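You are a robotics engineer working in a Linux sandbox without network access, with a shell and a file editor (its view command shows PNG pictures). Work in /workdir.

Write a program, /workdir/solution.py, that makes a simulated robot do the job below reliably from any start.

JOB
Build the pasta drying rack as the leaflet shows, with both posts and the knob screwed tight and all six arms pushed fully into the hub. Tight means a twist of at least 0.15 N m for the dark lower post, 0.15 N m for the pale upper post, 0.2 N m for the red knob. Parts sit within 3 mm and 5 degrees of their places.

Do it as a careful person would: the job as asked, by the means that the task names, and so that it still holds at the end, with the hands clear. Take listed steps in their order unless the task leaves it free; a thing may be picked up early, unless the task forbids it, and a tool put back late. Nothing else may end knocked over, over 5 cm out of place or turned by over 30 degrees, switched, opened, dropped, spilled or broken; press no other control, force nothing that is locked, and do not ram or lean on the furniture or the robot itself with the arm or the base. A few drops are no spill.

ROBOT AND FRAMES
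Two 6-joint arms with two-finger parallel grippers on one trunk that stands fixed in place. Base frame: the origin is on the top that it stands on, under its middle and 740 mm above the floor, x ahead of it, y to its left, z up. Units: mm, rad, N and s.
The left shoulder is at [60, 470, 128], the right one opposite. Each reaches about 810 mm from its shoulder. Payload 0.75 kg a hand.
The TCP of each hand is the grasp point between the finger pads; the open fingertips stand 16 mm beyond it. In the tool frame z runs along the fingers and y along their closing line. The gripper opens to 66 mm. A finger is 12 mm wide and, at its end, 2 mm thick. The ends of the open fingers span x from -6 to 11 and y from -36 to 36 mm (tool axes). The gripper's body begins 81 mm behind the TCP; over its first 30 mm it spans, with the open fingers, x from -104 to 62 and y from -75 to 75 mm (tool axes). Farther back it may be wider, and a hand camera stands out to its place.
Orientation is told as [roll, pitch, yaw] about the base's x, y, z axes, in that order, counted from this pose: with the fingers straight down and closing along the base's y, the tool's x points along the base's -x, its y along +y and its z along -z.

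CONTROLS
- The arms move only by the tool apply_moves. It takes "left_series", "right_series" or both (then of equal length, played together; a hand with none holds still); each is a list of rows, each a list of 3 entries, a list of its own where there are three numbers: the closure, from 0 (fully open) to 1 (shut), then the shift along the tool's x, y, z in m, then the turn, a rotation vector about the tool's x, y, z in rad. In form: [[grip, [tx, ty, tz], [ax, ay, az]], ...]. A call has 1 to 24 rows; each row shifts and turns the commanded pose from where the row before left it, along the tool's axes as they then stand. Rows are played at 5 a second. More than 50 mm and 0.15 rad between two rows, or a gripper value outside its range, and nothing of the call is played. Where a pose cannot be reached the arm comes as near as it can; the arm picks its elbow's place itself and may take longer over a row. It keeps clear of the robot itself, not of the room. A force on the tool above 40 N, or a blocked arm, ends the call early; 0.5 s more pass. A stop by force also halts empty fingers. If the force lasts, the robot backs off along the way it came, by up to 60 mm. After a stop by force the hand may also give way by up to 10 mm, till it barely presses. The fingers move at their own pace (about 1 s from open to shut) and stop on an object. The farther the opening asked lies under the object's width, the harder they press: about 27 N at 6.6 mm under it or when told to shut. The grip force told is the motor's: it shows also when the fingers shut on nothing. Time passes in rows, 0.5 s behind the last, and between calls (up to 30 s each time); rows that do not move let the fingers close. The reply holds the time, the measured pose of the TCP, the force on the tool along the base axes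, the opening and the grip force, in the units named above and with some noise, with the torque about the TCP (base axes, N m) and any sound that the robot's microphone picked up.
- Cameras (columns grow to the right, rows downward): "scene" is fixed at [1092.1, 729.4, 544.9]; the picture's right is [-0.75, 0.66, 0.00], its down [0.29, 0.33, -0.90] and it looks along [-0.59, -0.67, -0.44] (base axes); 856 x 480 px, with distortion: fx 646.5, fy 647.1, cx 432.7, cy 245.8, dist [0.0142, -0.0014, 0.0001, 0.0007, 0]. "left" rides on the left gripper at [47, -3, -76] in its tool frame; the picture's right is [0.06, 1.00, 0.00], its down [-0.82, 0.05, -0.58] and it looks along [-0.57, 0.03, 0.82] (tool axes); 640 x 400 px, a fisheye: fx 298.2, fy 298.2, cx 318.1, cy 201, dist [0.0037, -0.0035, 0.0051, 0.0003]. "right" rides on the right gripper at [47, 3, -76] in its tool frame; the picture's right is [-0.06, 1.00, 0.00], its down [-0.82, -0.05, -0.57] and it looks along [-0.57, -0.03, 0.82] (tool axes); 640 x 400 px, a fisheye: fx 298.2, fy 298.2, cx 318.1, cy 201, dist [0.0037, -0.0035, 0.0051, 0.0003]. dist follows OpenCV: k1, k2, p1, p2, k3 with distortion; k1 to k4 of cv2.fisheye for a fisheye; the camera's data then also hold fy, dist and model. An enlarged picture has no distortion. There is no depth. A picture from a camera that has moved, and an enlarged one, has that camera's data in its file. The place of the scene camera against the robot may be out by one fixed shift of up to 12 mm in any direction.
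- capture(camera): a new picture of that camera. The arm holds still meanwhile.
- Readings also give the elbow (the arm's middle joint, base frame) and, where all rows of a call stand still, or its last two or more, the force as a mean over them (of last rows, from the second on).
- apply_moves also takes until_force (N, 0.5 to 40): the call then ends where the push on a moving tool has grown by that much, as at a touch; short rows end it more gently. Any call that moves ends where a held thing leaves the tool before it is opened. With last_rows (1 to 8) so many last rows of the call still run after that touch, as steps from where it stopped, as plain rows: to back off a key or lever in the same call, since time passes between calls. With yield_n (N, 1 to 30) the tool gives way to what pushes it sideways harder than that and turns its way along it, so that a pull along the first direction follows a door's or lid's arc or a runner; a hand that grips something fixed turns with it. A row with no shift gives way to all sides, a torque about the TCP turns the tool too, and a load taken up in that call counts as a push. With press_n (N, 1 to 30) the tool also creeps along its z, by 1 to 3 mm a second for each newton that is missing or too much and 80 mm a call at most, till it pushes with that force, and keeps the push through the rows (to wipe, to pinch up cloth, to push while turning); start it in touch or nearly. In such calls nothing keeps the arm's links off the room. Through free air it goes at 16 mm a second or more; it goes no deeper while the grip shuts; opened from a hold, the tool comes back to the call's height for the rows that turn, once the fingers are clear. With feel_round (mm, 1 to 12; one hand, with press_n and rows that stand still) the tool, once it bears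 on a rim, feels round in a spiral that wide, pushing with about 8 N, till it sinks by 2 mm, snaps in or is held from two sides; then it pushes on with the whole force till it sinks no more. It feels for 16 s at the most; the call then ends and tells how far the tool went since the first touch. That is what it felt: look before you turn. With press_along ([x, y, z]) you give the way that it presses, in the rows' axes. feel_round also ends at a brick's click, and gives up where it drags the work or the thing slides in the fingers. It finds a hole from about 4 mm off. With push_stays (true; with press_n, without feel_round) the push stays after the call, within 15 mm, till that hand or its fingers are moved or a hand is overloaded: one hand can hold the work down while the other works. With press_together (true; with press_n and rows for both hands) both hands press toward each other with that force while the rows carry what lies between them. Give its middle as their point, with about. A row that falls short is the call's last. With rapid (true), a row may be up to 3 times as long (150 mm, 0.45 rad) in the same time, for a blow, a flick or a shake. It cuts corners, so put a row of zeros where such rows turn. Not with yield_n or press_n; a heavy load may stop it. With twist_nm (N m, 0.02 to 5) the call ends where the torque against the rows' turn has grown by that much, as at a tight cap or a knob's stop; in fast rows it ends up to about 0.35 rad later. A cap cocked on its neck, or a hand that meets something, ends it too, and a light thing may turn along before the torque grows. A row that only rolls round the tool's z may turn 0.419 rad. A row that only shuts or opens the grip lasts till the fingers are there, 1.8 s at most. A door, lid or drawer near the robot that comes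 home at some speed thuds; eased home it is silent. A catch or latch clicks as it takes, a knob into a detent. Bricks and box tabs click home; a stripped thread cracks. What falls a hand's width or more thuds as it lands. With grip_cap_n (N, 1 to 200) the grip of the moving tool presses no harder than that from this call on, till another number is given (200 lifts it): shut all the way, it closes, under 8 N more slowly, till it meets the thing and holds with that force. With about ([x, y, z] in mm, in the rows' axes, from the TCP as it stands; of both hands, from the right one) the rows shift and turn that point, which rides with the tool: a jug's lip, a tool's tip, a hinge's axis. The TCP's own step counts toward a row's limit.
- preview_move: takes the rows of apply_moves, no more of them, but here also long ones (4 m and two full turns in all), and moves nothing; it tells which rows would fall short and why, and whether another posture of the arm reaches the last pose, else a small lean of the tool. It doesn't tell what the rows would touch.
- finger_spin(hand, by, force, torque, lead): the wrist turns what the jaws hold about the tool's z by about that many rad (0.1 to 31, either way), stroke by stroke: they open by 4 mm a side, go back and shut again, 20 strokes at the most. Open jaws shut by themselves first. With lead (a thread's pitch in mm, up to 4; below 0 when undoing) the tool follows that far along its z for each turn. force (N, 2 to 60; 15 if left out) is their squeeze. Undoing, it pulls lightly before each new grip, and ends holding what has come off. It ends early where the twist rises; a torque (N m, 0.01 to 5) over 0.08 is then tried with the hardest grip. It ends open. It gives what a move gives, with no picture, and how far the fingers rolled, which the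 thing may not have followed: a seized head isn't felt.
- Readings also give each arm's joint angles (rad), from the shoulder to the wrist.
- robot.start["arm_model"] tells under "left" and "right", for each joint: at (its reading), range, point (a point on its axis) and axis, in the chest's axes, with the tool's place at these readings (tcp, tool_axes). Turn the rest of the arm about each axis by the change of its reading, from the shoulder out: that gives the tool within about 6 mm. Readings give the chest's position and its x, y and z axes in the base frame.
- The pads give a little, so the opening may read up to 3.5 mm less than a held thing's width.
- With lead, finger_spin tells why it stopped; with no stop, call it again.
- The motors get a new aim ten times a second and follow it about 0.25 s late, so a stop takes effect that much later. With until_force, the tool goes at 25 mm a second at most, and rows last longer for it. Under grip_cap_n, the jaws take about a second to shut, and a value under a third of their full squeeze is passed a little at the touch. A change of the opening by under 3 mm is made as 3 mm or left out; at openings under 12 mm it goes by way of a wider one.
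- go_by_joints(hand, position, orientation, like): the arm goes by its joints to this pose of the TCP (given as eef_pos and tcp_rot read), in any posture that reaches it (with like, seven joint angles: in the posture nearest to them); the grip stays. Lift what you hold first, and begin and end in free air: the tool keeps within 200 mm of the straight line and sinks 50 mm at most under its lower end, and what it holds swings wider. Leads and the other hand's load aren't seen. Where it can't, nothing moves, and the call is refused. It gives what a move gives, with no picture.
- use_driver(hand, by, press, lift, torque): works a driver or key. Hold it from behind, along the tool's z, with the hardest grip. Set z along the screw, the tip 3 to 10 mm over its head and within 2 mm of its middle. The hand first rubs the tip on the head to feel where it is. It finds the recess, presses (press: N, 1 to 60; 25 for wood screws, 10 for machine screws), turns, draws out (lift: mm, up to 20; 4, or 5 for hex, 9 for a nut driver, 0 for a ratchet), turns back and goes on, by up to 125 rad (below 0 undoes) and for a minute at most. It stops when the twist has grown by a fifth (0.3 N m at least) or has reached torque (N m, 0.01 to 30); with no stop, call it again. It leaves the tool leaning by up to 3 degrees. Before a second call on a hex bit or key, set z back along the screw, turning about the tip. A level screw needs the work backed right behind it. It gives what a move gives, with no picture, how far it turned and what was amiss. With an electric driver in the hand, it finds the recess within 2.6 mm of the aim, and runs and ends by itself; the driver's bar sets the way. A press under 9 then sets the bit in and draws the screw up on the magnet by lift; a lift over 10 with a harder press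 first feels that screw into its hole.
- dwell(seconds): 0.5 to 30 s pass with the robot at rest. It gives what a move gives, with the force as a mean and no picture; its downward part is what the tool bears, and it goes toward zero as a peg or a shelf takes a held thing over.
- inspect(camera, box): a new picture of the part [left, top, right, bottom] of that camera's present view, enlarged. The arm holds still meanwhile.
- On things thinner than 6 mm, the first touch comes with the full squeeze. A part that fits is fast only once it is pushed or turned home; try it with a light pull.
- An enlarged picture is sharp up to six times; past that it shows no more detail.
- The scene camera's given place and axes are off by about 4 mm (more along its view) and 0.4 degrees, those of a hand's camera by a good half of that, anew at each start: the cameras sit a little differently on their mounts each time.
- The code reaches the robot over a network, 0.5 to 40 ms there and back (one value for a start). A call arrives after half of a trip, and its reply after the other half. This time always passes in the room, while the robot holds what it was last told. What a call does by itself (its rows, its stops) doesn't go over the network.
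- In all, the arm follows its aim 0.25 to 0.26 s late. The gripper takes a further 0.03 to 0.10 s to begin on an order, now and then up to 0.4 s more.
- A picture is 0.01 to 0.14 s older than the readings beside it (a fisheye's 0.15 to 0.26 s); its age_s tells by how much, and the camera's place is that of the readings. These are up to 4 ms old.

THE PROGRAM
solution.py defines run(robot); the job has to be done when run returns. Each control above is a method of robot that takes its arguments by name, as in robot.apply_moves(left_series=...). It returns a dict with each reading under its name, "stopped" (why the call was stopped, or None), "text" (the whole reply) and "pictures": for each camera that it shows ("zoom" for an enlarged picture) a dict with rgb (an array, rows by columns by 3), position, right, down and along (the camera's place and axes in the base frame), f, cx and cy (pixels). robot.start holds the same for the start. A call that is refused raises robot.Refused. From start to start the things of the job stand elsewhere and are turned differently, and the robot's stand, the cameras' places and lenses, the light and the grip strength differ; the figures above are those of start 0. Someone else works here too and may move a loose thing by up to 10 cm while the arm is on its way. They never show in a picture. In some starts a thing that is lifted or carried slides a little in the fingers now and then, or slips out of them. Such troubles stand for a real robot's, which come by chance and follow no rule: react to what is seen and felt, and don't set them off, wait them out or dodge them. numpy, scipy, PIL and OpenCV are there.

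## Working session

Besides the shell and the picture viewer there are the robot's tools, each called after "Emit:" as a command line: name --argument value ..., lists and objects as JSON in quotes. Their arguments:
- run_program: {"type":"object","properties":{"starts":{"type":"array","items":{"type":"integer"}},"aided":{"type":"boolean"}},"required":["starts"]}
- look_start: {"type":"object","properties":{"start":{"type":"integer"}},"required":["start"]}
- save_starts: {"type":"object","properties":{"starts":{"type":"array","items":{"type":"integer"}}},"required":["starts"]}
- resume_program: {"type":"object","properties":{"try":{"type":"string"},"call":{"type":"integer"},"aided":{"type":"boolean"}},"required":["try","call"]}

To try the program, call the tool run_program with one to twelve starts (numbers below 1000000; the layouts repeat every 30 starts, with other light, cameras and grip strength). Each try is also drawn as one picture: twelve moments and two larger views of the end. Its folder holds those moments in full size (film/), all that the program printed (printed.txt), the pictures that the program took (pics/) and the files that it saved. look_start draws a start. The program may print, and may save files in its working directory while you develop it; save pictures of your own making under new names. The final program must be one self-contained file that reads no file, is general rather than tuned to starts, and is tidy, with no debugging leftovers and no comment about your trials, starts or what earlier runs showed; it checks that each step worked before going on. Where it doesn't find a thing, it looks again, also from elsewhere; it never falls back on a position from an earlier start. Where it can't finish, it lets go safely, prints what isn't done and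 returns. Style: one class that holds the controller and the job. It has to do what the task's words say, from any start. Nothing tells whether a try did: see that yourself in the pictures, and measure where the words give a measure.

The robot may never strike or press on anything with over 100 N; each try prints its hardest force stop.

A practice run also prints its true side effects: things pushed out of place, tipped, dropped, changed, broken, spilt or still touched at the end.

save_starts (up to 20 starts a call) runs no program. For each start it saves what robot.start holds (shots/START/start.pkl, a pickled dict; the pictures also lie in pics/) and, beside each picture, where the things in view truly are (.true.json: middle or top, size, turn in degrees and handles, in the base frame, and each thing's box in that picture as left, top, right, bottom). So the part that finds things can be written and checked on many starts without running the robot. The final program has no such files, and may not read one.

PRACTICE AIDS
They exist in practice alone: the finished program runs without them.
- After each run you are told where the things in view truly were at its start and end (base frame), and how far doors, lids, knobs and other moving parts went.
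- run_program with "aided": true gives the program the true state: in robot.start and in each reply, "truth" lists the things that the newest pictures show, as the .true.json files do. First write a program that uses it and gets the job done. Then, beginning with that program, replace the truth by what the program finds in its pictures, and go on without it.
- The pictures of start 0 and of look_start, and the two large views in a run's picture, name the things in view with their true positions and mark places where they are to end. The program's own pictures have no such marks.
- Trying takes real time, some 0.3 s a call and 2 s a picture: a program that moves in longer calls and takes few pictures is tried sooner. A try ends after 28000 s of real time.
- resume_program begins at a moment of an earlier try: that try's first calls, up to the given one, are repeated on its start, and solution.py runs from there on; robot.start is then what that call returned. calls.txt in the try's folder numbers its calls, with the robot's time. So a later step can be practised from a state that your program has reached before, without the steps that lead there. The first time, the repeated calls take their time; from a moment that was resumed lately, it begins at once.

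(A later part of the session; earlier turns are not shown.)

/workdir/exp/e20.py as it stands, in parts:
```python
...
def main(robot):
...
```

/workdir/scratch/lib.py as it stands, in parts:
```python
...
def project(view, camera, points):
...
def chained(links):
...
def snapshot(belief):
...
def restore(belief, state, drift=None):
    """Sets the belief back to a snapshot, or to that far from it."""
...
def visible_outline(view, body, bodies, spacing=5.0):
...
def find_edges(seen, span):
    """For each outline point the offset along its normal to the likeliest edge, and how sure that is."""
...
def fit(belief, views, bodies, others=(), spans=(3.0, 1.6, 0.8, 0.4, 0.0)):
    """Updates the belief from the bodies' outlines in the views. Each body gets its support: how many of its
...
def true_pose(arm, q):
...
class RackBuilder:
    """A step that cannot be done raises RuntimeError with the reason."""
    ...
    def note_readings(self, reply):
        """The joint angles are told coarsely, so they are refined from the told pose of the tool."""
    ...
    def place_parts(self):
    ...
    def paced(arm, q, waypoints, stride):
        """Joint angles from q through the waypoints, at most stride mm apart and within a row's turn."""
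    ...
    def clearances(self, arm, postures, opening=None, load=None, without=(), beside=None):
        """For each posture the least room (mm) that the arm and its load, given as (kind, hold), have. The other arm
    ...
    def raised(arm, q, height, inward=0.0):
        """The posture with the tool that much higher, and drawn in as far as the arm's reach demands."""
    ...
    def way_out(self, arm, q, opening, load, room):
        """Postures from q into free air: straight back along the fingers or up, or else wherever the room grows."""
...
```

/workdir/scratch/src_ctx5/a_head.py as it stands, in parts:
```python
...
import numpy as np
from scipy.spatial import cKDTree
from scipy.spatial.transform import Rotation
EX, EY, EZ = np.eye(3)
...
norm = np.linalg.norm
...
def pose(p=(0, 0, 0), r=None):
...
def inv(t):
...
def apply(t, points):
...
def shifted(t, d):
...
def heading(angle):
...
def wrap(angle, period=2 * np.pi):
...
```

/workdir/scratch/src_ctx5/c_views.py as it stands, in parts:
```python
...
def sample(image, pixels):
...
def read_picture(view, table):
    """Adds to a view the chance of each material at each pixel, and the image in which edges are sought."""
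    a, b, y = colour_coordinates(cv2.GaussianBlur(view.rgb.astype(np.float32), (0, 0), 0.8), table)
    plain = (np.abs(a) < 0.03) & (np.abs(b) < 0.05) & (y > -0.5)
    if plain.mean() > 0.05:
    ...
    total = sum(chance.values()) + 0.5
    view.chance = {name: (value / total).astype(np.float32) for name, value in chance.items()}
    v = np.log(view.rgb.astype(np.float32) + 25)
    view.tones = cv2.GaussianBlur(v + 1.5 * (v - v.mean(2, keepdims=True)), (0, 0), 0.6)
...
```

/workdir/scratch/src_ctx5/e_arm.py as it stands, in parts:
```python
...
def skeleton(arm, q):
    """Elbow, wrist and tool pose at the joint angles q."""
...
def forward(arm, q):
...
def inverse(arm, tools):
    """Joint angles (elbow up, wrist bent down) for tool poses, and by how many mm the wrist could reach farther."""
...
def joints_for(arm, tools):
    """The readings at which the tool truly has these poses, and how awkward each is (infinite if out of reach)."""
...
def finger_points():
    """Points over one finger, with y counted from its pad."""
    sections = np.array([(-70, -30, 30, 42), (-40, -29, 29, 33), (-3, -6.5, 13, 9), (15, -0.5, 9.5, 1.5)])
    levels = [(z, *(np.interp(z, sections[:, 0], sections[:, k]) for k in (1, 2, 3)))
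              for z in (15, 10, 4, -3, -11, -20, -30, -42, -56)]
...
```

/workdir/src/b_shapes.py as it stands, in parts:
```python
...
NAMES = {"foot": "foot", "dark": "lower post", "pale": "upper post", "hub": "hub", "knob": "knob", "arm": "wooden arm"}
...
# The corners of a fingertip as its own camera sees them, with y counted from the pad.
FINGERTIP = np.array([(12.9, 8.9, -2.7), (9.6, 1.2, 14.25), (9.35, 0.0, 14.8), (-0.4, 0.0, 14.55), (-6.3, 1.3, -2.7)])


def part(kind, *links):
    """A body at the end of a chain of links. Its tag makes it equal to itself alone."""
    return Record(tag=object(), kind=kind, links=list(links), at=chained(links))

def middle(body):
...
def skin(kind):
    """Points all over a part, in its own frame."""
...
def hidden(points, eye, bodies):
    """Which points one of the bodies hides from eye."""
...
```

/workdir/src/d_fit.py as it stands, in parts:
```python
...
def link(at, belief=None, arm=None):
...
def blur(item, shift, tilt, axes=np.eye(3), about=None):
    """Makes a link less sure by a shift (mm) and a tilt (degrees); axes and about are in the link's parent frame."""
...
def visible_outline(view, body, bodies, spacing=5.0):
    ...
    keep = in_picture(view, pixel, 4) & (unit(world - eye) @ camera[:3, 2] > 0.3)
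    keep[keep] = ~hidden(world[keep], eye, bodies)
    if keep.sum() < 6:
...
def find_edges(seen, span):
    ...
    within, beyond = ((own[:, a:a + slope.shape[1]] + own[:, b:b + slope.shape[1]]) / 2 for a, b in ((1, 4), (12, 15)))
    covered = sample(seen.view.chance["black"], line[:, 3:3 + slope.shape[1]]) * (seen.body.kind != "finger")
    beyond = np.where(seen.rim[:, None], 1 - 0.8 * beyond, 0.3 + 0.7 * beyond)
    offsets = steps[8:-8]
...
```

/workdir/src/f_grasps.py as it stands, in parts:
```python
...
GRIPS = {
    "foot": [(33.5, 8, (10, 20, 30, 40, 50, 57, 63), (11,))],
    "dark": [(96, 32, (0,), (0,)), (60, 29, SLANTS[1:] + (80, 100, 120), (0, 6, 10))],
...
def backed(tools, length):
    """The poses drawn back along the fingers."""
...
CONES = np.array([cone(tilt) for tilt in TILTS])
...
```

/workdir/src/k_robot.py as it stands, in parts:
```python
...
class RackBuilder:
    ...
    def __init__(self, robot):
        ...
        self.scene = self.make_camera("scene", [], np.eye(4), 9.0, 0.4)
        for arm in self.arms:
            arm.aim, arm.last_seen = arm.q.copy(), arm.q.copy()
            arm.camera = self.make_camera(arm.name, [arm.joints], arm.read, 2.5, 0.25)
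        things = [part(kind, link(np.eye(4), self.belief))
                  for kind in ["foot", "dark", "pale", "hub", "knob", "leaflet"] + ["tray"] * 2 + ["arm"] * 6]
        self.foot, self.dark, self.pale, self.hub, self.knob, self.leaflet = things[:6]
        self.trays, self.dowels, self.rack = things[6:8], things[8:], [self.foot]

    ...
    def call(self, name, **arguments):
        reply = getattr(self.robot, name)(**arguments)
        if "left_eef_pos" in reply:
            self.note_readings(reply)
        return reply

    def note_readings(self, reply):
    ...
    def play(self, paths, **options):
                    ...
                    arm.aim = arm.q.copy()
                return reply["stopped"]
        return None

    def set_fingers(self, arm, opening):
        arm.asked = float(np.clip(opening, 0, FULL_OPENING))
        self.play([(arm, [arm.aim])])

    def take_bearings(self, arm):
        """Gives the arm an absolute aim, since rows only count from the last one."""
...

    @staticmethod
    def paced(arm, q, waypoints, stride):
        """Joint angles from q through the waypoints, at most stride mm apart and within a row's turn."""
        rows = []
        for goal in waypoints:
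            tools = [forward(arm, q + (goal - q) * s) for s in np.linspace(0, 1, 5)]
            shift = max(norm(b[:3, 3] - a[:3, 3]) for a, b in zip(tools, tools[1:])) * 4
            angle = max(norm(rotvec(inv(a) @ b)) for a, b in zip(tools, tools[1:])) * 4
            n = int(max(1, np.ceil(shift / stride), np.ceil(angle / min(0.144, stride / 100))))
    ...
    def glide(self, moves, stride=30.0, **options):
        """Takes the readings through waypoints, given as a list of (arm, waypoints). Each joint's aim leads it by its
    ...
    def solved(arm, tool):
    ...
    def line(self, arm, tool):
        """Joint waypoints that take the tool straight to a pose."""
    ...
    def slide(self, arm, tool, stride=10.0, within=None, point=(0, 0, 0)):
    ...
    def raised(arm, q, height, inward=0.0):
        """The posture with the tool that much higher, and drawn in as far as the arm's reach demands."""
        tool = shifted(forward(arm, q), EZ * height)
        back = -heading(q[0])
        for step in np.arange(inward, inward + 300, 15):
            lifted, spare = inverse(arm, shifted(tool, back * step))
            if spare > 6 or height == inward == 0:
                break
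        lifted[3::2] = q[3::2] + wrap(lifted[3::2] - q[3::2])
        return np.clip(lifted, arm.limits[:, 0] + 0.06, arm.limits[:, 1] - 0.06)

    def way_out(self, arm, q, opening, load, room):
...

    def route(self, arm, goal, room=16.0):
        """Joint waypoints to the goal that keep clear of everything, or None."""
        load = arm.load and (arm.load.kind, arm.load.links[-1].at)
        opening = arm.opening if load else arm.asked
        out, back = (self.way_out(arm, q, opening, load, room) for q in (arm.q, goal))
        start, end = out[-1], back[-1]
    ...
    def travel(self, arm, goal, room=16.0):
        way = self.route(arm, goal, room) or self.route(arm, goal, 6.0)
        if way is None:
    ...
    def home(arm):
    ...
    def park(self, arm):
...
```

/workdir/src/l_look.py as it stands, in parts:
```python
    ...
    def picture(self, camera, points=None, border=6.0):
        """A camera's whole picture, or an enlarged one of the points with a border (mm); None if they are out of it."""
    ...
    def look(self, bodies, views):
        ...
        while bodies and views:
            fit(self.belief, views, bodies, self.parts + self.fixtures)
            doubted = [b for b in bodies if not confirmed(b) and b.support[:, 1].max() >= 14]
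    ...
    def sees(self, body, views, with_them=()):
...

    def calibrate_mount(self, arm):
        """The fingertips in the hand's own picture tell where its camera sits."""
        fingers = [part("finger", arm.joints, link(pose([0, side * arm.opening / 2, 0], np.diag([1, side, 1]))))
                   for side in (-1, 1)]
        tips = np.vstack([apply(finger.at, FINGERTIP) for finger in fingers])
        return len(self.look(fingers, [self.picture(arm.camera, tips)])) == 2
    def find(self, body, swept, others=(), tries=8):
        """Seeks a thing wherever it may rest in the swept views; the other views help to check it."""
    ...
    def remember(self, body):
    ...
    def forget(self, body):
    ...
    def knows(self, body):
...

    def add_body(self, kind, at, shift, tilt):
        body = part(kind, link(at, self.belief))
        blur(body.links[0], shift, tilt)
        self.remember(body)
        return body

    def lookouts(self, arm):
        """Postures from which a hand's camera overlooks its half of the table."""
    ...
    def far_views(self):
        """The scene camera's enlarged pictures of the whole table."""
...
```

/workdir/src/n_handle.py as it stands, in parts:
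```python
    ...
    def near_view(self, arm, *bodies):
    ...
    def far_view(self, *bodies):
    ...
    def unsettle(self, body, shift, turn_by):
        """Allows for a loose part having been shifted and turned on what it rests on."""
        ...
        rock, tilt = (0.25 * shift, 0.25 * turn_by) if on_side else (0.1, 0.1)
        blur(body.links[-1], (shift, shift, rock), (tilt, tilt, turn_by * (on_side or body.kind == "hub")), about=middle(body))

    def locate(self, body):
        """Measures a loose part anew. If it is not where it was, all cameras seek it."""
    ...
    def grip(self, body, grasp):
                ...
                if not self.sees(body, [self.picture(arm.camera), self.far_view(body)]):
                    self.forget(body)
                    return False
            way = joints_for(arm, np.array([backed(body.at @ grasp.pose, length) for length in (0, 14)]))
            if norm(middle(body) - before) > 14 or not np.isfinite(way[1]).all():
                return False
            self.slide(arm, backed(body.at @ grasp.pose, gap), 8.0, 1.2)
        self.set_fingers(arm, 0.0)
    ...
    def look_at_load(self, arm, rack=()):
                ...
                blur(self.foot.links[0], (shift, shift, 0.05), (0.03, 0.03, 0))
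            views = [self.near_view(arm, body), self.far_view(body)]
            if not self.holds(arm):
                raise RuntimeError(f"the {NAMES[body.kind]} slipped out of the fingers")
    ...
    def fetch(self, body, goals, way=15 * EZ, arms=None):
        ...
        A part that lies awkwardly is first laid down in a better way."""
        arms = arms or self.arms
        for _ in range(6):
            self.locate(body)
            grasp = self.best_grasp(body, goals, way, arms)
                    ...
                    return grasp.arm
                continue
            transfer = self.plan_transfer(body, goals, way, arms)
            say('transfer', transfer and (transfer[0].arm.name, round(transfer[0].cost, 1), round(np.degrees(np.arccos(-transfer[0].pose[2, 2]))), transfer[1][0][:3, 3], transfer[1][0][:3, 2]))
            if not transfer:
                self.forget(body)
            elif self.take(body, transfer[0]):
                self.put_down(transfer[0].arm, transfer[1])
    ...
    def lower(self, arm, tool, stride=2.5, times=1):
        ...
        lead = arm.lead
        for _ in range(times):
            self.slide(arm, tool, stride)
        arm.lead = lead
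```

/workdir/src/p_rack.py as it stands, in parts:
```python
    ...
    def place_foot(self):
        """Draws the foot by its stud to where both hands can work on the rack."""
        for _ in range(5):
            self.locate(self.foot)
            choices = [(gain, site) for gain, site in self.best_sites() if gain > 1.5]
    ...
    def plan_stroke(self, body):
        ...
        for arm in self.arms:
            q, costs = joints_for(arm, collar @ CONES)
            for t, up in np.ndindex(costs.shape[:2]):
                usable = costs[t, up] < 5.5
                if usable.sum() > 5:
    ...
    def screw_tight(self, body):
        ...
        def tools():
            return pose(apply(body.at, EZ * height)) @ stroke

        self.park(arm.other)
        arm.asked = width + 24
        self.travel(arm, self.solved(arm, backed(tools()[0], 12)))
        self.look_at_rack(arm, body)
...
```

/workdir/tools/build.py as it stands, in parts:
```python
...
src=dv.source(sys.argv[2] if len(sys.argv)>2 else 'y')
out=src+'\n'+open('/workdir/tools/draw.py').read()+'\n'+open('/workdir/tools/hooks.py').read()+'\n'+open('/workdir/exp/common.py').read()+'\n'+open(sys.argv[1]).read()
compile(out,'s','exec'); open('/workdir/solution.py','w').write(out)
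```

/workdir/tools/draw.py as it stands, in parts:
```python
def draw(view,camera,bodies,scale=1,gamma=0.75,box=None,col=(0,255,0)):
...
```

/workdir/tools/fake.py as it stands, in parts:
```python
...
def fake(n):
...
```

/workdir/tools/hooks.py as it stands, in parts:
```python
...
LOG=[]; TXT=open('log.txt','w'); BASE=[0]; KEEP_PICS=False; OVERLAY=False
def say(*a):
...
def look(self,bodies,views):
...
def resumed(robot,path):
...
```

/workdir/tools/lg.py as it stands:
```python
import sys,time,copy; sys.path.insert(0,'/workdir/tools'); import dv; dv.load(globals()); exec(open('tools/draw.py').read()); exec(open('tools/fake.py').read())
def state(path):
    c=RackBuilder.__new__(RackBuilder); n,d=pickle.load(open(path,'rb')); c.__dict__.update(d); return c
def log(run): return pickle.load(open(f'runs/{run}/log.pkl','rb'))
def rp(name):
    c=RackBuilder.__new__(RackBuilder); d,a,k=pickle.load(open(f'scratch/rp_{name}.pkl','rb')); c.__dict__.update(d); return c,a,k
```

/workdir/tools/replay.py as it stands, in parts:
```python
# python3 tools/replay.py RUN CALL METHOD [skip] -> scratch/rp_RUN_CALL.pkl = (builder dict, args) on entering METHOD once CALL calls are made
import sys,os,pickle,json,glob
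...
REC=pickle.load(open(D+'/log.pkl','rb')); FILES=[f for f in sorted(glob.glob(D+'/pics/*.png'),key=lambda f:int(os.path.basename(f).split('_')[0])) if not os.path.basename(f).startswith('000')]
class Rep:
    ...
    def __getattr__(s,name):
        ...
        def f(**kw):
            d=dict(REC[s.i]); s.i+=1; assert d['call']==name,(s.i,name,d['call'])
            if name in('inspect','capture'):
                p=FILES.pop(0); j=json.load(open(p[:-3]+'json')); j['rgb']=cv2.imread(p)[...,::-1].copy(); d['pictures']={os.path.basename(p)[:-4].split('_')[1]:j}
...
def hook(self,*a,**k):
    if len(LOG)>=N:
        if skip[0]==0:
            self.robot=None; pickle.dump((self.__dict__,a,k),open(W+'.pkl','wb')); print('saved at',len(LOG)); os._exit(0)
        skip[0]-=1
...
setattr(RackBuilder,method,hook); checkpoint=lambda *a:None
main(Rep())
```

```bash
cd /workdir && python3 - <<'E'
s=open('tools/replay.py').read()
s=s.replace("# python3 tools/replay.py RUN CALL METHOD [skip]","# python3 tools/replay.py RUN CALL METHOD [skip [checkpoint 'code using c']]")
s=s.replace("""            d=dict(REC[s.i]); s.i+=1; assert d['call']==name,(s.i,name,d['call'])
""","""            pic=('inspect','capture')
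            if name not in pic and REC[s.i]['call'] in pic: return dict([d for d in REC[:s.i] if d['call'] not in pic][-1])
            while name in pic and REC[s.i]['call'] not in pic: ME[0].note_readings(REC[s.i]); s.i+=1
            d=dict(REC[s.i]); s.i+=1; POS[0]=s.i
""")
s=s.replace("if len(LOG)>=N:","if POS[0]>=N:").replace("len(LOG)); os._exit","POS[0],flush=True); os._exit")
s=s.replace("main(Rep())","""ME=[None]; POS=[0]; _c=RackBuilder.call
def call2(self,*a,**k): ME[0]=self; return _c(self,*a,**k)
RackBuilder.call=call2; R=Rep()
if len(sys.argv)>5:
    c=resumed(R,D+'/state_%s.pkl'%sys.argv[5]); R.i=POS[0]=BASE[0]; del FILES[:sum(d['call'] in('inspect','capture') for d in REC[:R.i])]
    RackBuilder.build_stand=lambda s:None; RackBuilder.__init__=lambda s,r:s.__dict__.update(c.__dict__); exec(sys.argv[6])
else: main(R)""")
open('tools/replay.py','w').write(s)
E
(time python3 tools/replay.py 024_start5 604 look 0 knob "main(R)") 2>&1 | tail -5 & python3 tools/replay.py 024_start2 220 route 0 dark "c.persist(c.mount,c.pale); c.screw_tight(c.pale)" | tail -3; wait
```

```text
saved at 604

real	0m12.950s
user	0m13.271s
sys	0m0.189s
saved at 220
```

```bash
cd /workdir && cat > scratch/a2.py <<'E'
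exec(open('tools/lg.py').read())
c,(arm,goal,room),k=rp('024_start2_220')
print('q',arm.q,'goal',goal,arm.opening,arm.asked,'tool',true_pose(arm,goal)[:3,3],true_pose(arm,goal)[:3,2])
for q in (arm.q,goal):
    w=c.way_out(arm,q,arm.asked,None,16); print(len(w),c.clearances(arm,w,arm.asked),w[-1],true_pose(arm,w[-1])[:3,3])
s=c.way_out(arm,arm.q,arm.asked,None,16)[-1]; e=w[-1]
for l in [(0, 0), (40, 0), (90, 0), (160, 0), (60, 90), (230, 40), (150, 150), (300, 120)]:
    a,b=c.raised(arm,s,*l),c.raised(arm,e,*l); print(l,a,b,true_pose(arm,b)[:3,3],c.clearances(arm,c.paced(arm,e,[b],25),arm.asked).round(0), c.clearances(arm,c.paced(arm,a,[b],45),arm.asked).min())
print(c.leaflet.at[:3,3],c.foot.at[:3,3])
E
python3 scratch/a2.py
cat > scratch/a3.py <<'E'
exec(open('tools/lg.py').read())
c,(bodies,views),k=rp('024_start5_604')
d=bodies[-1]; print([b.kind for b in bodies], c.right.load is d, d.links[-1].at[:3,3],d.links[-1].at[:3,2])
st=snapshot(c.belief)
for name,V,B in (('both',views,bodies),('scene',views[1:],bodies),('hand',views[:1],bodies),('both,only dowel',views,[d]),('hub+dowel',views,[c.hub,d])):
    restore(c.belief,st); c.place_parts(); fit(c.belief,V,B,c.parts+c.fixtures); print(name,[b.support.astype(int).tolist() for b in B],d.links[-1].at[:3,3],d.links[-1].at[:3,2],c.right.joints.at[:3,3])
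    if name=='both': cv2.imwrite('scratch/o.jpg',np.hstack([cv2.resize(i,(int(i.shape[1]*500/i.shape[0]),500)) for i in [draw(v,chained(v.links),B) for v in views]+[np.dstack([views[0].chance[m] for m in('black','table','pale')]).__mul__(255).astype(np.uint8)]]))
E
python3 scratch/a3.py
```

```text
q [-0.5   0.65  1.51 -1.59  1.48 -0.99] goal [-1.11  0.48  0.97  0.54  1.41 -1.09] 42.4 54.0 tool [396.37  38.41 233.18] [ 0.53 -0.   -0.85]
1 [17.69] [-0.5   0.65  1.51 -1.59  1.48 -0.99] [411.9   64.04 169.48]
6 [ 9.02 11.78 12.18 12.63 15.6  18.7 ] [-1.1   0.43  0.99  0.48  1.39 -1.1 ] [388.43  40.19 249.53]
(0, 0) [-0.5   0.65  1.51 -1.59  1.48 -0.99] [-1.1   0.43  0.99  0.48  1.39 -1.1 ] [388.43  40.19 249.53] [19.] -16.294026509739655
(40, 0) [-0.5   0.58  1.48 -1.58  1.47 -1.09] [-1.1   0.48  0.77  0.47  1.54 -1.02] [388.42  39.48 289.6 ] [14. 10.] -12.598442421956598
(90, 0) [-0.5   0.51  1.42 -1.57  1.47 -1.22] [-1.1   0.53  0.49  0.48  1.74 -0.92] [381.51  51.89 339.84] [14.  9.  4. -1.] -5.283875014720279
(160, 0) [-0.5   0.44  1.28 -1.55  1.48 -1.42] [-1.1   0.32  0.58  0.49  1.86 -0.85] [345.85 117.5  409.89] [15. 19. 27. 30. 32. 34. 37. 39.] 34.03939610199099
(60, 90) [-0.5   0.29  1.89 -1.59  1.48 -0.97] [-1.1   0.11  1.26  0.47  1.44 -1.07] [345.26 119.07 309.3 ] [12. 16. 32. 51. 72.] 37.87290245495109
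(230, 40) [-0.5   0.28  1.31 -1.54  1.48 -1.57] [-1.1   0.12  0.56  0.53  2.04 -0.74] [298.62 204.98 480.15] [ 14.  17.  32.  37.  43.  71. 163. 163. 164. 165. 165. 166. 166.] 61.50698663034352
(150, 150) [-0.5  -0.03  1.99 -1.57  1.47 -1.19] [-1.1   0.01  1.06  0.47  1.7  -0.94] [316.71 170.71 399.41] [ 12.  16.  36.  59.  81. 166. 166. 167. 168.] 55.292425483001054
(300, 120) [-0.5   0.01  1.43 -1.52  1.48 -1.71] [-1.1  -0.2   0.5   0.7   2.14 -0.47] [234.67 360.99 576.73] [ 13.  19.  36.  43.  83. 163. 164. 165. 165. 166. 166. 167. 167. 168. 168. 168. 169. 169. 169. 169. 169.] 167.97001444589063
[286.57 112.51   0.33] [401.35  38.4   -0.23]
['pale', 'hub', 'knob', 'arm'] True [-10.53  -0.16   4.3 ] [ 0.94  0.   -0.35]
both [[[7, 93], [53, 53]], [[145, 205], [297, 301]], [[71, 96], [168, 185]], [[65, 127], [67, 164]]] [-12.52  -0.28   4.24] [ 0.94  0.01 -0.35] [435.9  -59.48 225.84]
scene [[[52, 52]], [[299, 303]], [[168, 188]], [[65, 164]]] [-11.88  -0.14   4.4 ] [ 0.94  0.   -0.35] [434.96 -60.06 225.86]
hand [[[8, 94]], [[142, 201]], [[69, 96]], [[63, 127]]] [-10.86  -0.25   4.19] [ 0.94  0.01 -0.35] [435.96 -60.21 226.15]
both,only dowel [[[62, 125], [67, 165]]] [-11.78  -0.21   4.37] [ 0.94  0.01 -0.35] [435.07 -60.11 225.9 ]
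hub+dowel [[[140, 200], [305, 310]], [[64, 127], [67, 164]]] [-12.5   -0.31   4.1 ] [ 0.94  0.01 -0.35] [435.81 -59.37 225.72]
```

View /workdir/scratch/o.jpg

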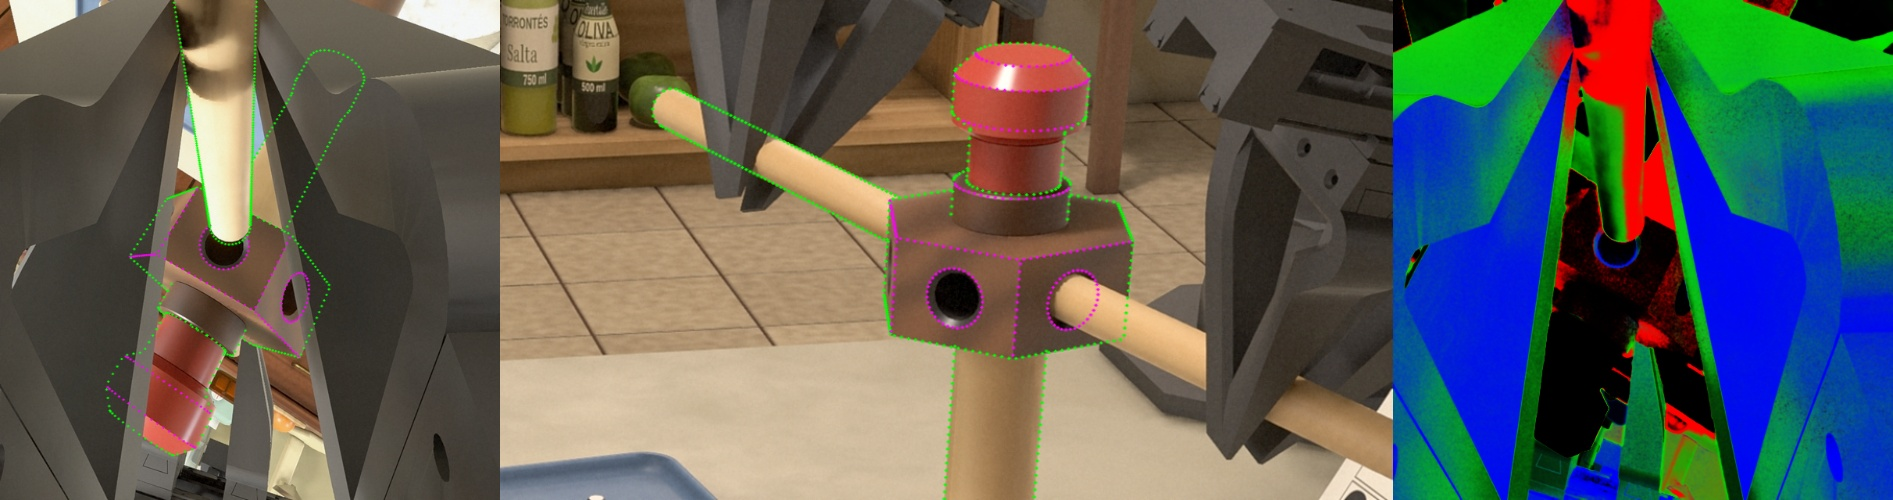

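```bash
cd /workdir && cat >> scratch/a3.py <<'E'
v=views[1]; restore(c.belief,st); c.place_parts(); fit(c.belief,views,bodies,c.parts+c.fixtures)
seen=visible_outline(v,d,c.parts); off,q=find_edges(seen,3.0); im=v.rgb[...,::-1].copy()
ch=(np.dstack([v.chance[m] for m in('dark','table','pale')])*255).astype(np.uint8)
x0,y0=seen.pixel.min(0).astype(int)-15; x1,y1=seen.pixel.max(0).astype(int)+15
out=[cv2.resize(i[y0:y1,x0:x1],None,fx=3,fy=3,interpolation=cv2.INTER_CUBIC) for i in (im,ch)]
for p,n,o,qq in zip(seen.pixel,seen.normal,off,q):
    cv2.circle(out[0],tuple(((p+n*o-[x0,y0]+.5)*3).astype(int)),2,(0,255,0) if qq>.3 else (0,0,255),-1)
cv2.imwrite('scratch/o.jpg',np.hstack(out)); print(seen.scale,off.round(1)[::3],q.round(1)[::3])
E
python3 scratch/a3.py | tail -3
```

```text
3.2022600381746513 [ 0.3  0.2  0.1  0.3  0.1 -0.1  0.4  0.1  0.   0.  -0.1 -0.3  0.6  0.6  0.7  0.7  0.6 -1.   1.1  1.4 -1.2  2.6  0.3  0.1  0.2  0.5  0.2  0.4  0.3 -0.1 -0.1  0.   0.6  0.3  0.1  0.2  0.3  0.4  0.3
  0.4  0.7  0.6  0.   0.2 -0.6  0.3 -1.1 -1.6 -1.5 -0.7 -0.4  1.6  0.3  0.5  0.4  0.3 -0.  -0.2 -0.1] [0.2 0.2 0.2 0.3 0.3 0.3 0.3 0.2 0.2 0.2 0.2 0.2 1.  1.  1.  1.  0.1 0.1 0.  0.  0.  0.1 0.2 0.2 0.2 0.2 0.2 0.2 0.2 0.2 0.2 0.3 0.3 0.4 0.4 0.3 0.3 0.9 0.9 0.9 1.  1.  1.  0.6 0.1 0.1 0.  0.1 0.1
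 0.  0.1 0.1 0.6 1.  1.  1.  1.  1.  1. ]
```

View /workdir/scratch/o.jpg

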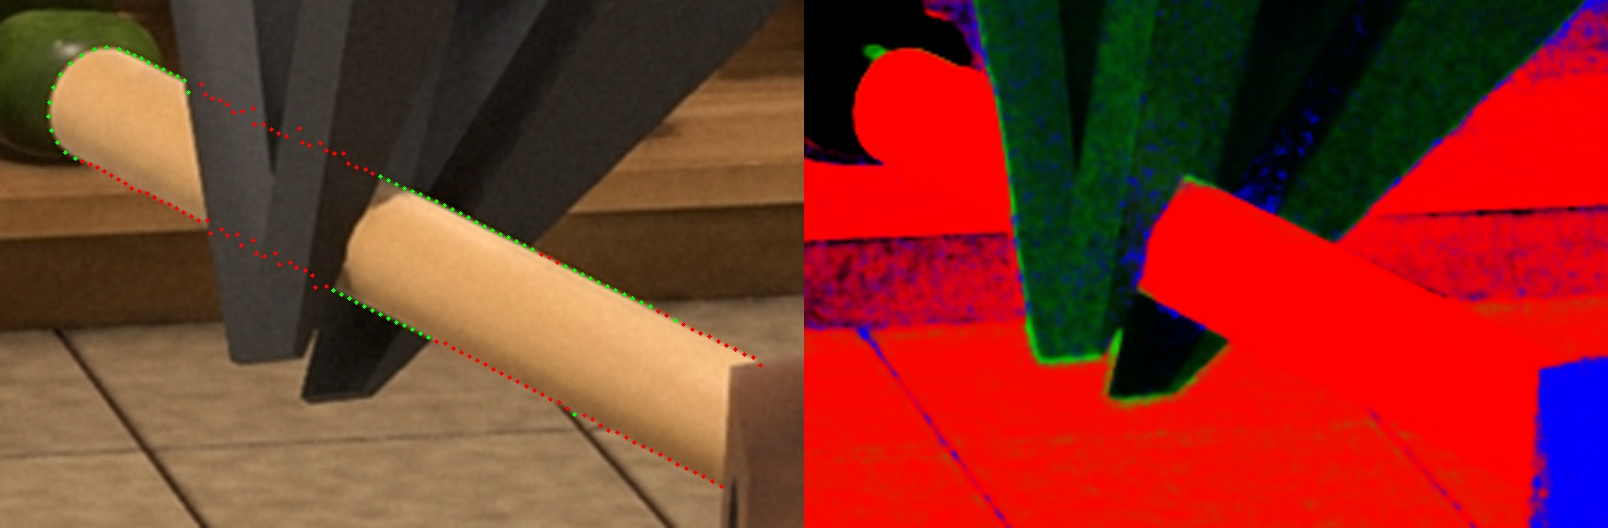

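```bash
cd /workdir && cp -r src scratch/src_ctx6
cat > /tmp/ed.py <<'E'
def rep(f,a,b,n=1):
    p='/workdir/src/'+f; s=open(p).read(); assert s.count(a)>=1,(f,a); assert n==0 or s.count(a)==n,(f,a,s.count(a)); open(p,'w').write(s.replace(a,b))
E
cp /tmp/ed.py tools/ed.py; python3 - <<'E'
exec(open('/workdir/tools/ed.py').read())
rep('a_head.py','import cKDTree','import ConvexHull, cKDTree')
rep('b_shapes.py','''(-6.3, 1.3, -2.7)])
''','''(-6.3, 1.3, -2.7)])
# Sections through a finger (z, x from, x to, thickness), and the planes round each stretch between two of them.
FINGER_SECTIONS = np.array([(-70, -30, 30, 42), (-40, -29, 29, 33), (-3, -6.5, 13, 9), (15, -0.5, 9.5, 1.5)])
FINGER_SOLIDS = [ConvexHull([(x, y, z) for z, *xs, thick in pair for x in xs for y in (0, thick)]).equations
                 for pair in zip(FINGER_SECTIONS, FINGER_SECTIONS[1:])]
''')
rep('b_shapes.py','''            continue
        centre, radius = middle(body)''','''            continue
        for planes in FINGER_SOLIDS if body.kind == "finger" else ():
            far, near = (apply(inv(body.at), p) @ planes[:, :3].T + planes[:, 3] for p in (points, eye))
            crossing = far / (far - near + 1e-9)
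            result |= np.where(far >= near, crossing, 0).max(1) < np.where(far < near, crossing, 1).min(1).clip(None, 1)
        centre, radius = middle(body)''')
rep('b_shapes.py','np.where(far >= near, crossing, 0).max(1) <','np.where(far >= near, crossing, 0).max(1).clip(0) <')
rep('e_arm.py','''    sections = np.array([(-70, -30, 30, 42), (-40, -29, 29, 33), (-3, -6.5, 13, 9), (15, -0.5, 9.5, 1.5)])
    levels = [(z, *(np.interp(z, sections[:, 0], sections[:, k]) for k in (1, 2, 3)))''','''    levels = [(z, *(np.interp(z, FINGER_SECTIONS[:, 0], FINGER_SECTIONS[:, k]) for k in (1, 2, 3)))''')
rep('c_views.py','''    v = np.log(view.rgb.astype(np.float32) + 25)''','''    view.glare = (view.rgb.max(2) > 246).astype(np.float32)
    v = np.log(view.rgb.astype(np.float32) + 25)''')
rep('d_fit.py','''    covered = sample(seen.view.chance["black"], line[:, 3:3 + slope.shape[1]]) * (seen.body.kind != "finger")
    beyond = np.where(seen.rim[:, None], 1 - 0.8 * beyond, 0.3 + 0.7 * beyond)''','''    covered, glare = (sample(image, line[:, 3:3 + slope.shape[1]]) * (seen.body.kind != "finger")
                      for image in (seen.view.chance["black"], seen.view.glare))
    within = np.maximum(within, 0.4 * glare * (seen.material == "pale")[:, None])
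    beyond = np.where(seen.rim[:, None], 1 - 0.6 * beyond, 0.3 + 0.7 * beyond)''')
rep('d_fit.py','''    keep[keep] = ~hidden(world[keep], eye, bodies)''','''    bodies = [] if body.kind == "finger" else bodies
    keep[keep] = ~hidden(world[keep], eye, bodies)''')
rep('l_look.py','fit(self.belief, views, bodies, self.parts + self.fixtures)','fit(self.belief, views, bodies, self.parts + self.fixtures + self.fingers(self.left) + self.fingers(self.right))')
rep('l_look.py','''    def calibrate_mount(self, arm):
        """The fingertips in the hand's own picture tell where its camera sits."""
        fingers = [part("finger", arm.joints, link(pose([0, side * arm.opening / 2, 0], np.diag([1, side, 1]))))
                   for side in (-1, 1)]
''','''    @staticmethod
    def fingers(arm):
        return [part("finger", arm.joints, link(pose([0, side * arm.opening / 2, 0], np.diag([1, side, 1])))) for side in (-1, 1)]

    def calibrate_mount(self, arm):
        """The fingertips in the hand's own picture tell where its camera sits."""
        fingers = self.fingers(arm)
''')
rep('l_look.py','''    def add_body(self, kind, at, shift, tilt):
        body = part(kind, link(at, self.belief))
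        blur(body.links[0], shift, tilt)
        self.remember(body)
        return body

''','')
open('/workdir/tools/hooks.py','a').write('''def add_body(self, kind, at, shift, tilt):
    body = part(kind, link(at, self.belief)); blur(body.links[0], shift, tilt); self.remember(body); return body
RackBuilder.add_body=add_body
''')
# robot
rep('k_robot.py','''        reply = getattr(self.robot, name)(**arguments)
''','''        try:
            reply = getattr(self.robot, name)(**arguments)
        except self.robot.Refused as refusal:
            raise RuntimeError(f"the robot refused a step ({refusal})") from refusal
''')
rep('k_robot.py','''                return reply["stopped"]
        return None''','''                return reply["stopped"]
            for arm, _ in paths:
                if np.abs(arm.aim - arm.q).max() > 0.2 or f"{arm.name} hand out of reach" in reply["text"]:
                    self.take_bearings(arm)
                    return "the arm did not follow its aim"
        return None''')
rep('k_robot.py','''        """The posture with the tool that much higher, and drawn in as far as the arm's reach demands."""
        tool = shifted(forward(arm, q), EZ * height)
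        back = -heading(q[0])
        for step in np.arange(inward, inward + 300, 15):
            lifted, spare = inverse(arm, shifted(tool, back * step))
            if spare > 6 or height == inward == 0:
                break
        lifted[3::2] = q[3::2] + wrap(lifted[3::2] - q[3::2])
        return np.clip(lifted, arm.limits[:, 0] + 0.06, arm.limits[:, 1] - 0.06)
''','''        """The posture with the tool that much higher, and drawn in as far as the arm's reach demands; or q itself."""
        _, wrist, tool = skeleton(arm, q)
        for step in np.arange(inward, norm((wrist - arm.shoulder)[:2]) - 150, 15) if height else ():
            higher, spare = inverse(arm, shifted(tool, EZ * height - heading(q[0]) * step))
            if spare > 6:
                higher[3::2] = q[3::2] + wrap(higher[3::2] - q[3::2])
                return np.clip(higher, arm.limits[:, 0] + 0.06, arm.limits[:, 1] - 0.06)
        return q
''')
rep('k_robot.py','''    def route(self, arm, goal, room=16.0):
        """Joint waypoints to the goal that keep clear of everything, or None."""''','''    def route(self, arm, goal, room=16.0, room_at_ends=16.0):
        """Joint waypoints to the goal that keep clear of everything, or None."""''')
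rep('k_robot.py','self.way_out(arm, q, opening, load, room) for q in','self.way_out(arm, q, opening, load, room_at_ends) for q in')
rep('k_robot.py','way = self.route(arm, goal, room) or self.route(arm, goal, 6.0)','way = self.route(arm, goal, room, room) or self.route(arm, goal, 9.0, 32.0) or self.route(arm, goal, 5.0, 5.0)')
# handling
rep('n_handle.py','''        blur(body.links[-1], (shift, shift, rock), (tilt, tilt, turn_by * (on_side or body.kind == "hub")), about=middle(body))
''','''        own, spin = body.links[-1], turn_by * (on_side or body.kind in ("hub", "tray"))
        blur(own, (shift, shift, rock), (tilt, tilt, spin), about=apply(own.at @ inv(body.at), middle(body)))

    def take_stock(self):
        """Checks the loose things against new pictures, and seeks those that are not where they were. What is not found
        elsewhere is still taken to be in its old place."""
        for arm in self.arms:
            self.park(arm)
        far, fixed = self.far_views(), self.rack + [arm.load for arm in self.arms]
        for things in (self.trays, [self.foot, self.dark, self.pale, self.hub, self.knob, *self.dowels]):
            doubted = []
            for body in (b for b in things if self.knows(b) and b not in fixed):
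                self.unsettle(body, 0.7, 0.4)
                if not self.sees(body, far) and body.support[:, 1].max() >= 25:
                    doubted.append((body, body.links))
            for body, _ in doubted:
                self.forget(body)
            for body in (b for b in things if not self.knows(b)):
                self.find(body, far)
                say('sought', body.kind, self.knows(body), middle(body))
            for body, links in (pair for pair in doubted if not self.knows(pair[0])):
                body.links = links
                self.remember(body)
''')
rep('n_handle.py','''        for arm in self.arms:
            self.park(arm)
        far = self.far_views()
        if self.find(body, far):
            return
        side = np.sign(body.at[1, 3])
''','''        self.forget(body)
        self.take_stock()
        if self.knows(body):
            return
        far, side = self.far_views(), np.sign(body.at[1, 3])
''')
rep('n_handle.py','''        arms = arms or self.arms
''','''        arms = arms or self.arms
        self.take_stock()
''')
rep('n_handle.py','''            views = [self.near_view(arm, body), self.far_view(body)]
''','''            points = np.vstack([apply(b.at, skin(b.kind)) for b in (body, *rack[-1:])])
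            points = points[points[:, 2] > body.at[2, 3] - 75] if rack else points
            views = [self.picture(camera, points, 14.0) for camera in (arm.camera, self.scene)]
''')
rep('n_handle.py','''        for _ in range(times):
            self.slide(arm, tool, stride)
''','''        for _ in range(times):
            if self.glide([(arm, self.line(arm, tool))], stride):
                break
''')
rep('f_grasps.py','(10, 20, 30, 40, 50, 57, 63), (11,))','(10, 20, 30, 40, 50, 57, 63), (8,))')
rep('p_rack.py','''        for _ in range(5):
            self.locate(self.foot)''','''        for _ in range(9):
            self.locate(self.foot)''')
rep('p_rack.py','''            q, costs = joints_for(arm, collar @ CONES)
''','''            q, costs = joints_for(arm, collar @ CONES)
            costs = np.maximum(costs, joints_for(arm, backed(collar @ CONES, 8))[1])
''')
rep('p_rack.py','''            return pose(apply(body.at, EZ * height)) @ stroke
''','''            poses = pose(apply(body.at, EZ * height)) @ stroke
            poses = poses[np.isfinite(joints_for(arm, poses)[1])]
            if len(poses) < max(3, len(stroke) / 2):
                raise RuntimeError(f"the {NAMES[body.kind]} has got out of reach")
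            return poses
''')
rep('p_rack.py','self.travel(arm, self.solved(arm, backed(tools()[0], 12)))','self.travel(arm, self.solved(arm, backed(tools()[0], 8)))')
E
cat > scratch/a3.py <<'E'
exec(open('tools/lg.py').read())
c,(bodies,views),k=rp('024_start5_604')
for v in views: v.glare=(v.rgb.max(2)>246).astype(np.float32)
t=time.time(); r=c.look(bodies,views); print(len(r),[b.support.astype(int).tolist() for b in bodies],time.time()-t)
c,(arm,goal,room),k=rp('024_start2_220')
for q0 in (arm.q.copy(),c.home(arm)):
  arm.q=q0
  for a in ((16,16),(9,32),(5,5)):
    t=time.time(); w=c.route(arm,goal,*a); print(a,w and len(w),w and np.abs(np.array(w)[:,0]).max(),w and c.clearances(arm,c.paced(arm,arm.q,w,8),54).min(),time.time()-t)
E
python3 scratch/a3.py; grep -n "add_body" tools/*.py | head
```

```text
4 [[[0, 0], [52, 52]], [[34, 41], [296, 301]], [[20, 29], [169, 186]], [[32, 65], [126, 130]]] 0.4987468719482422
(16, 16) None None None 2.6441991329193115
(9, 32) 14 1.1685248917299083 9.019571631827638 0.6855497360229492
(5, 5) 3 1.1050422049173996 6.365816244815448 0.5074608325958252
(16, 16) None None None 2.283553123474121
(9, 32) 12 1.1685248917299083 9.019571631827638 0.5852899551391602
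(5, 5) 2 1.1050422049173996 6.365816244815448 0.22613883018493652
tools/fake.py:8:    for b in truth_bodies(T): c.add_body(b.kind,b.at,0,0)
tools/fake.py:11:            R=turn(EZ*rad(wrap(t['yaw']-90,180))); c.add_body('leaflet',pose(np.r_[t['centre'][:2],0]+R[:,0]*96.5,R),0,0)
tools/fake.py:12:    if n in LEAF and not any(b.kind=='leaflet' for b in c.fixtures): c.add_body('leaflet',pose([*LEAF[n][:2],0],turn(EZ*rad(LEAF[n][2]))),0,0)
tools/fake.py:16:            x=unit((D[2].at-D[0].at)[:3,3]*[1,1,0]); c.add_body('tray',pose(D[1].at[:3,3]*[1,1,0]-46*x,frame(EZ,x)),0,0)
tools/fake.py:41:            setattr(c,k,c.add_body(k,at,0,0))
tools/hooks.py:43:def add_body(self, kind, at, shift, tilt):
tools/hooks.py:45:RackBuilder.add_body=add_body
```

```bash
cd /workdir && cat > scratch/a3.py <<'E'
exec(open('tools/lg.py').read())
c,(bodies,views),k=rp('024_start5_604')
v=views[0]; cam=chained(v.links); im=v.rgb[...,::-1].copy(); print(c.right.opening)
for f in c.fingers(c.right):
    for a,b in zip(FINGER_SECTIONS,FINGER_SECTIONS[1:]):
        for xi in (1,2):
            for yi in (0,1):
                P=np.array([[s[xi],s[3]*yi,s[0]] for s in (a,b)],float); P=P[0]+np.linspace(0,1,20)[:,None]*(P[1]-P[0])
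                for p in project(v,cam,apply(f.at,P)): cv2.circle(im,tuple(p.round().astype(int).clip(-9999,9999).tolist()),2,[(0,255,0),(0,0,255),(255,0,0),(0,255,255)][(xi-1)*2+yi],-1)
cv2.imwrite('scratch/o.jpg',im)
E
python3 scratch/a3.py
```

```text
8.6
```

View /workdir/scratch/o.jpg

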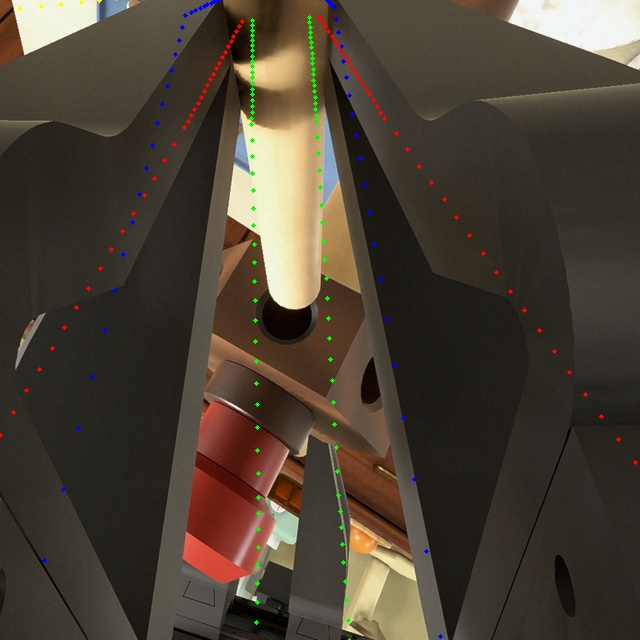

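```bash
cd /workdir && python3 - <<'E'
exec(open('/workdir/tools/ed.py').read())
rep('b_shapes.py','''# Sections through a finger (z, x from, x to, thickness), and the planes round each stretch between two of them.
FINGER_SECTIONS = np.array([(-70, -30, 30, 42), (-40, -29, 29, 33), (-3, -6.5, 13, 9), (15, -0.5, 9.5, 1.5)])
FINGER_SOLIDS = [ConvexHull([(x, y, z) for z, *xs, thick in pair for x in xs for y in (0, thick)]).equations
''','''# Sections through a finger (z, x from and to, y to and from), and the planes round each stretch between two of them.
FINGER_SECTIONS = np.array([(-70, -30, 30, 42, 9), (-40, -29, 29, 33, 6.2), (-3, -6.5, 13, 9, 2), (15, -0.5, 9.5, 1.5, 1)])
FINGER_SOLIDS = [ConvexHull([(x, y, row[0]) for row in pair for x in row[1:3] for y in row[3:]]).equations
''')
s=open('tools/hooks.py').read(); i=s.index('def add_body'); add=s[i:]; open('tools/hooks.py','w').write(s[:i])
f=open('tools/fake.py').read(); open('tools/fake.py','w').write(add+f)
E
cat > scratch/a3.py <<'E'
exec(open('tools/lg.py').read())
c,(bodies,views),k=rp('024_start5_604')
for v in views: v.glare=(v.rgb.max(2)>246).astype(np.float32)
t=time.time(); r=c.look(bodies,views); print(len(r),[b.support.astype(int).tolist() for b in bodies],time.time()-t)
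E
python3 scratch/a3.py; python3 scratch/f2.py 0 5 13 2>&1 | cut -c1-420
```

```text
4 [[[8, 10], [53, 53]], [[150, 155], [297, 301]], [[63, 77], [167, 182]], [[70, 126], [128, 130]]] 0.5298712253570557
0 19s foot@8 0.69 e2 z1.0 tray@8 0.70 e597 z1.0 tray@8 0.64 e11 z1.0 leaflet@8 0.60 e7 z1.0 [1/1] [2/2] hub@6 0.59 e4 z1.0 [4/6] knob@5 0.54 e5 z1.0 pale@5 0.85 e5 z0.0 [4/8] [1/1] [3/5] dark@2 0.87 e3 z1.0 [5/12] [5/12] leaflet@0 0.65 e11 z1.0
     14 fo[-1,4,0] hu[1,4,0] ar[-2,6,0] ar[-2,6,0] ar[-2,6,1] kn[-2,5,-1] pa[-2,5,0] da[2,4,0] ar[1,4,0] ar[2,4,0] ar[1,4,0] tr[37,-589,-6] tr[-1,6,-5] le[6,9,1]
5 16s foot@8 0.59 e13 z1.0 tray@8 0.74 e37 z1.0 tray@8 0.72 e28 z1.0 leaflet@8 0.68 e31 z1.0 [1/1] [2/2] dark@6 0.66 e34 z1.0 hub@6 0.79 e29 z1.0 pale@6 0.78 e17 z0.0 [6/8] knob@5 0.65 e11 z1.0 [6/9] [1/1] [5/6] [5/12] [5/12] leaflet@0 0.68 e5 z1.0
     14 fo[-4,0,-1] da[-4,-3,0] hu[-4,-2,0] pa[-4,2,0] ar[-4,1,0] ar[-4,1,0] ar[-4,1,0] kn[-5,1,-1] ar[-3,-3,0] ar[-3,-2,0] ar[-3,-1,0] tr[-4,-3,-6] tr[-4,1,-5] le[-5,-2,1]
13 19s foot@8 0.66 e16 z1.0 tray@8 0.63 e32 z1.0 tray@8 0.50 e27 z1.0 leaflet@8 0.62 e31 z1.0 [1/1] [2/2] dark@6 0.80 e16 z1.0 hub@6 0.52 e16 z1.0 [5/7] pale@5 0.86 e11 z1.0 [4/8] knob@4 0.78 e8 z-1.0 [1/1] [4/6] [3/12] [5/12] leaflet@0 0.62 e8 z1.0
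     14 fo[7,4,-1] da[10,1,0] hu[10,1,0] ar[6,4,0] ar[6,4,0] ar[6,5,0] pa[5,4,0] kn[4,4,-1] ar[10,1,0] ar[11,2,0] ar[10,3,0] tr[6,5,-5] tr[11,1,-5] le[7,-1,1]
```

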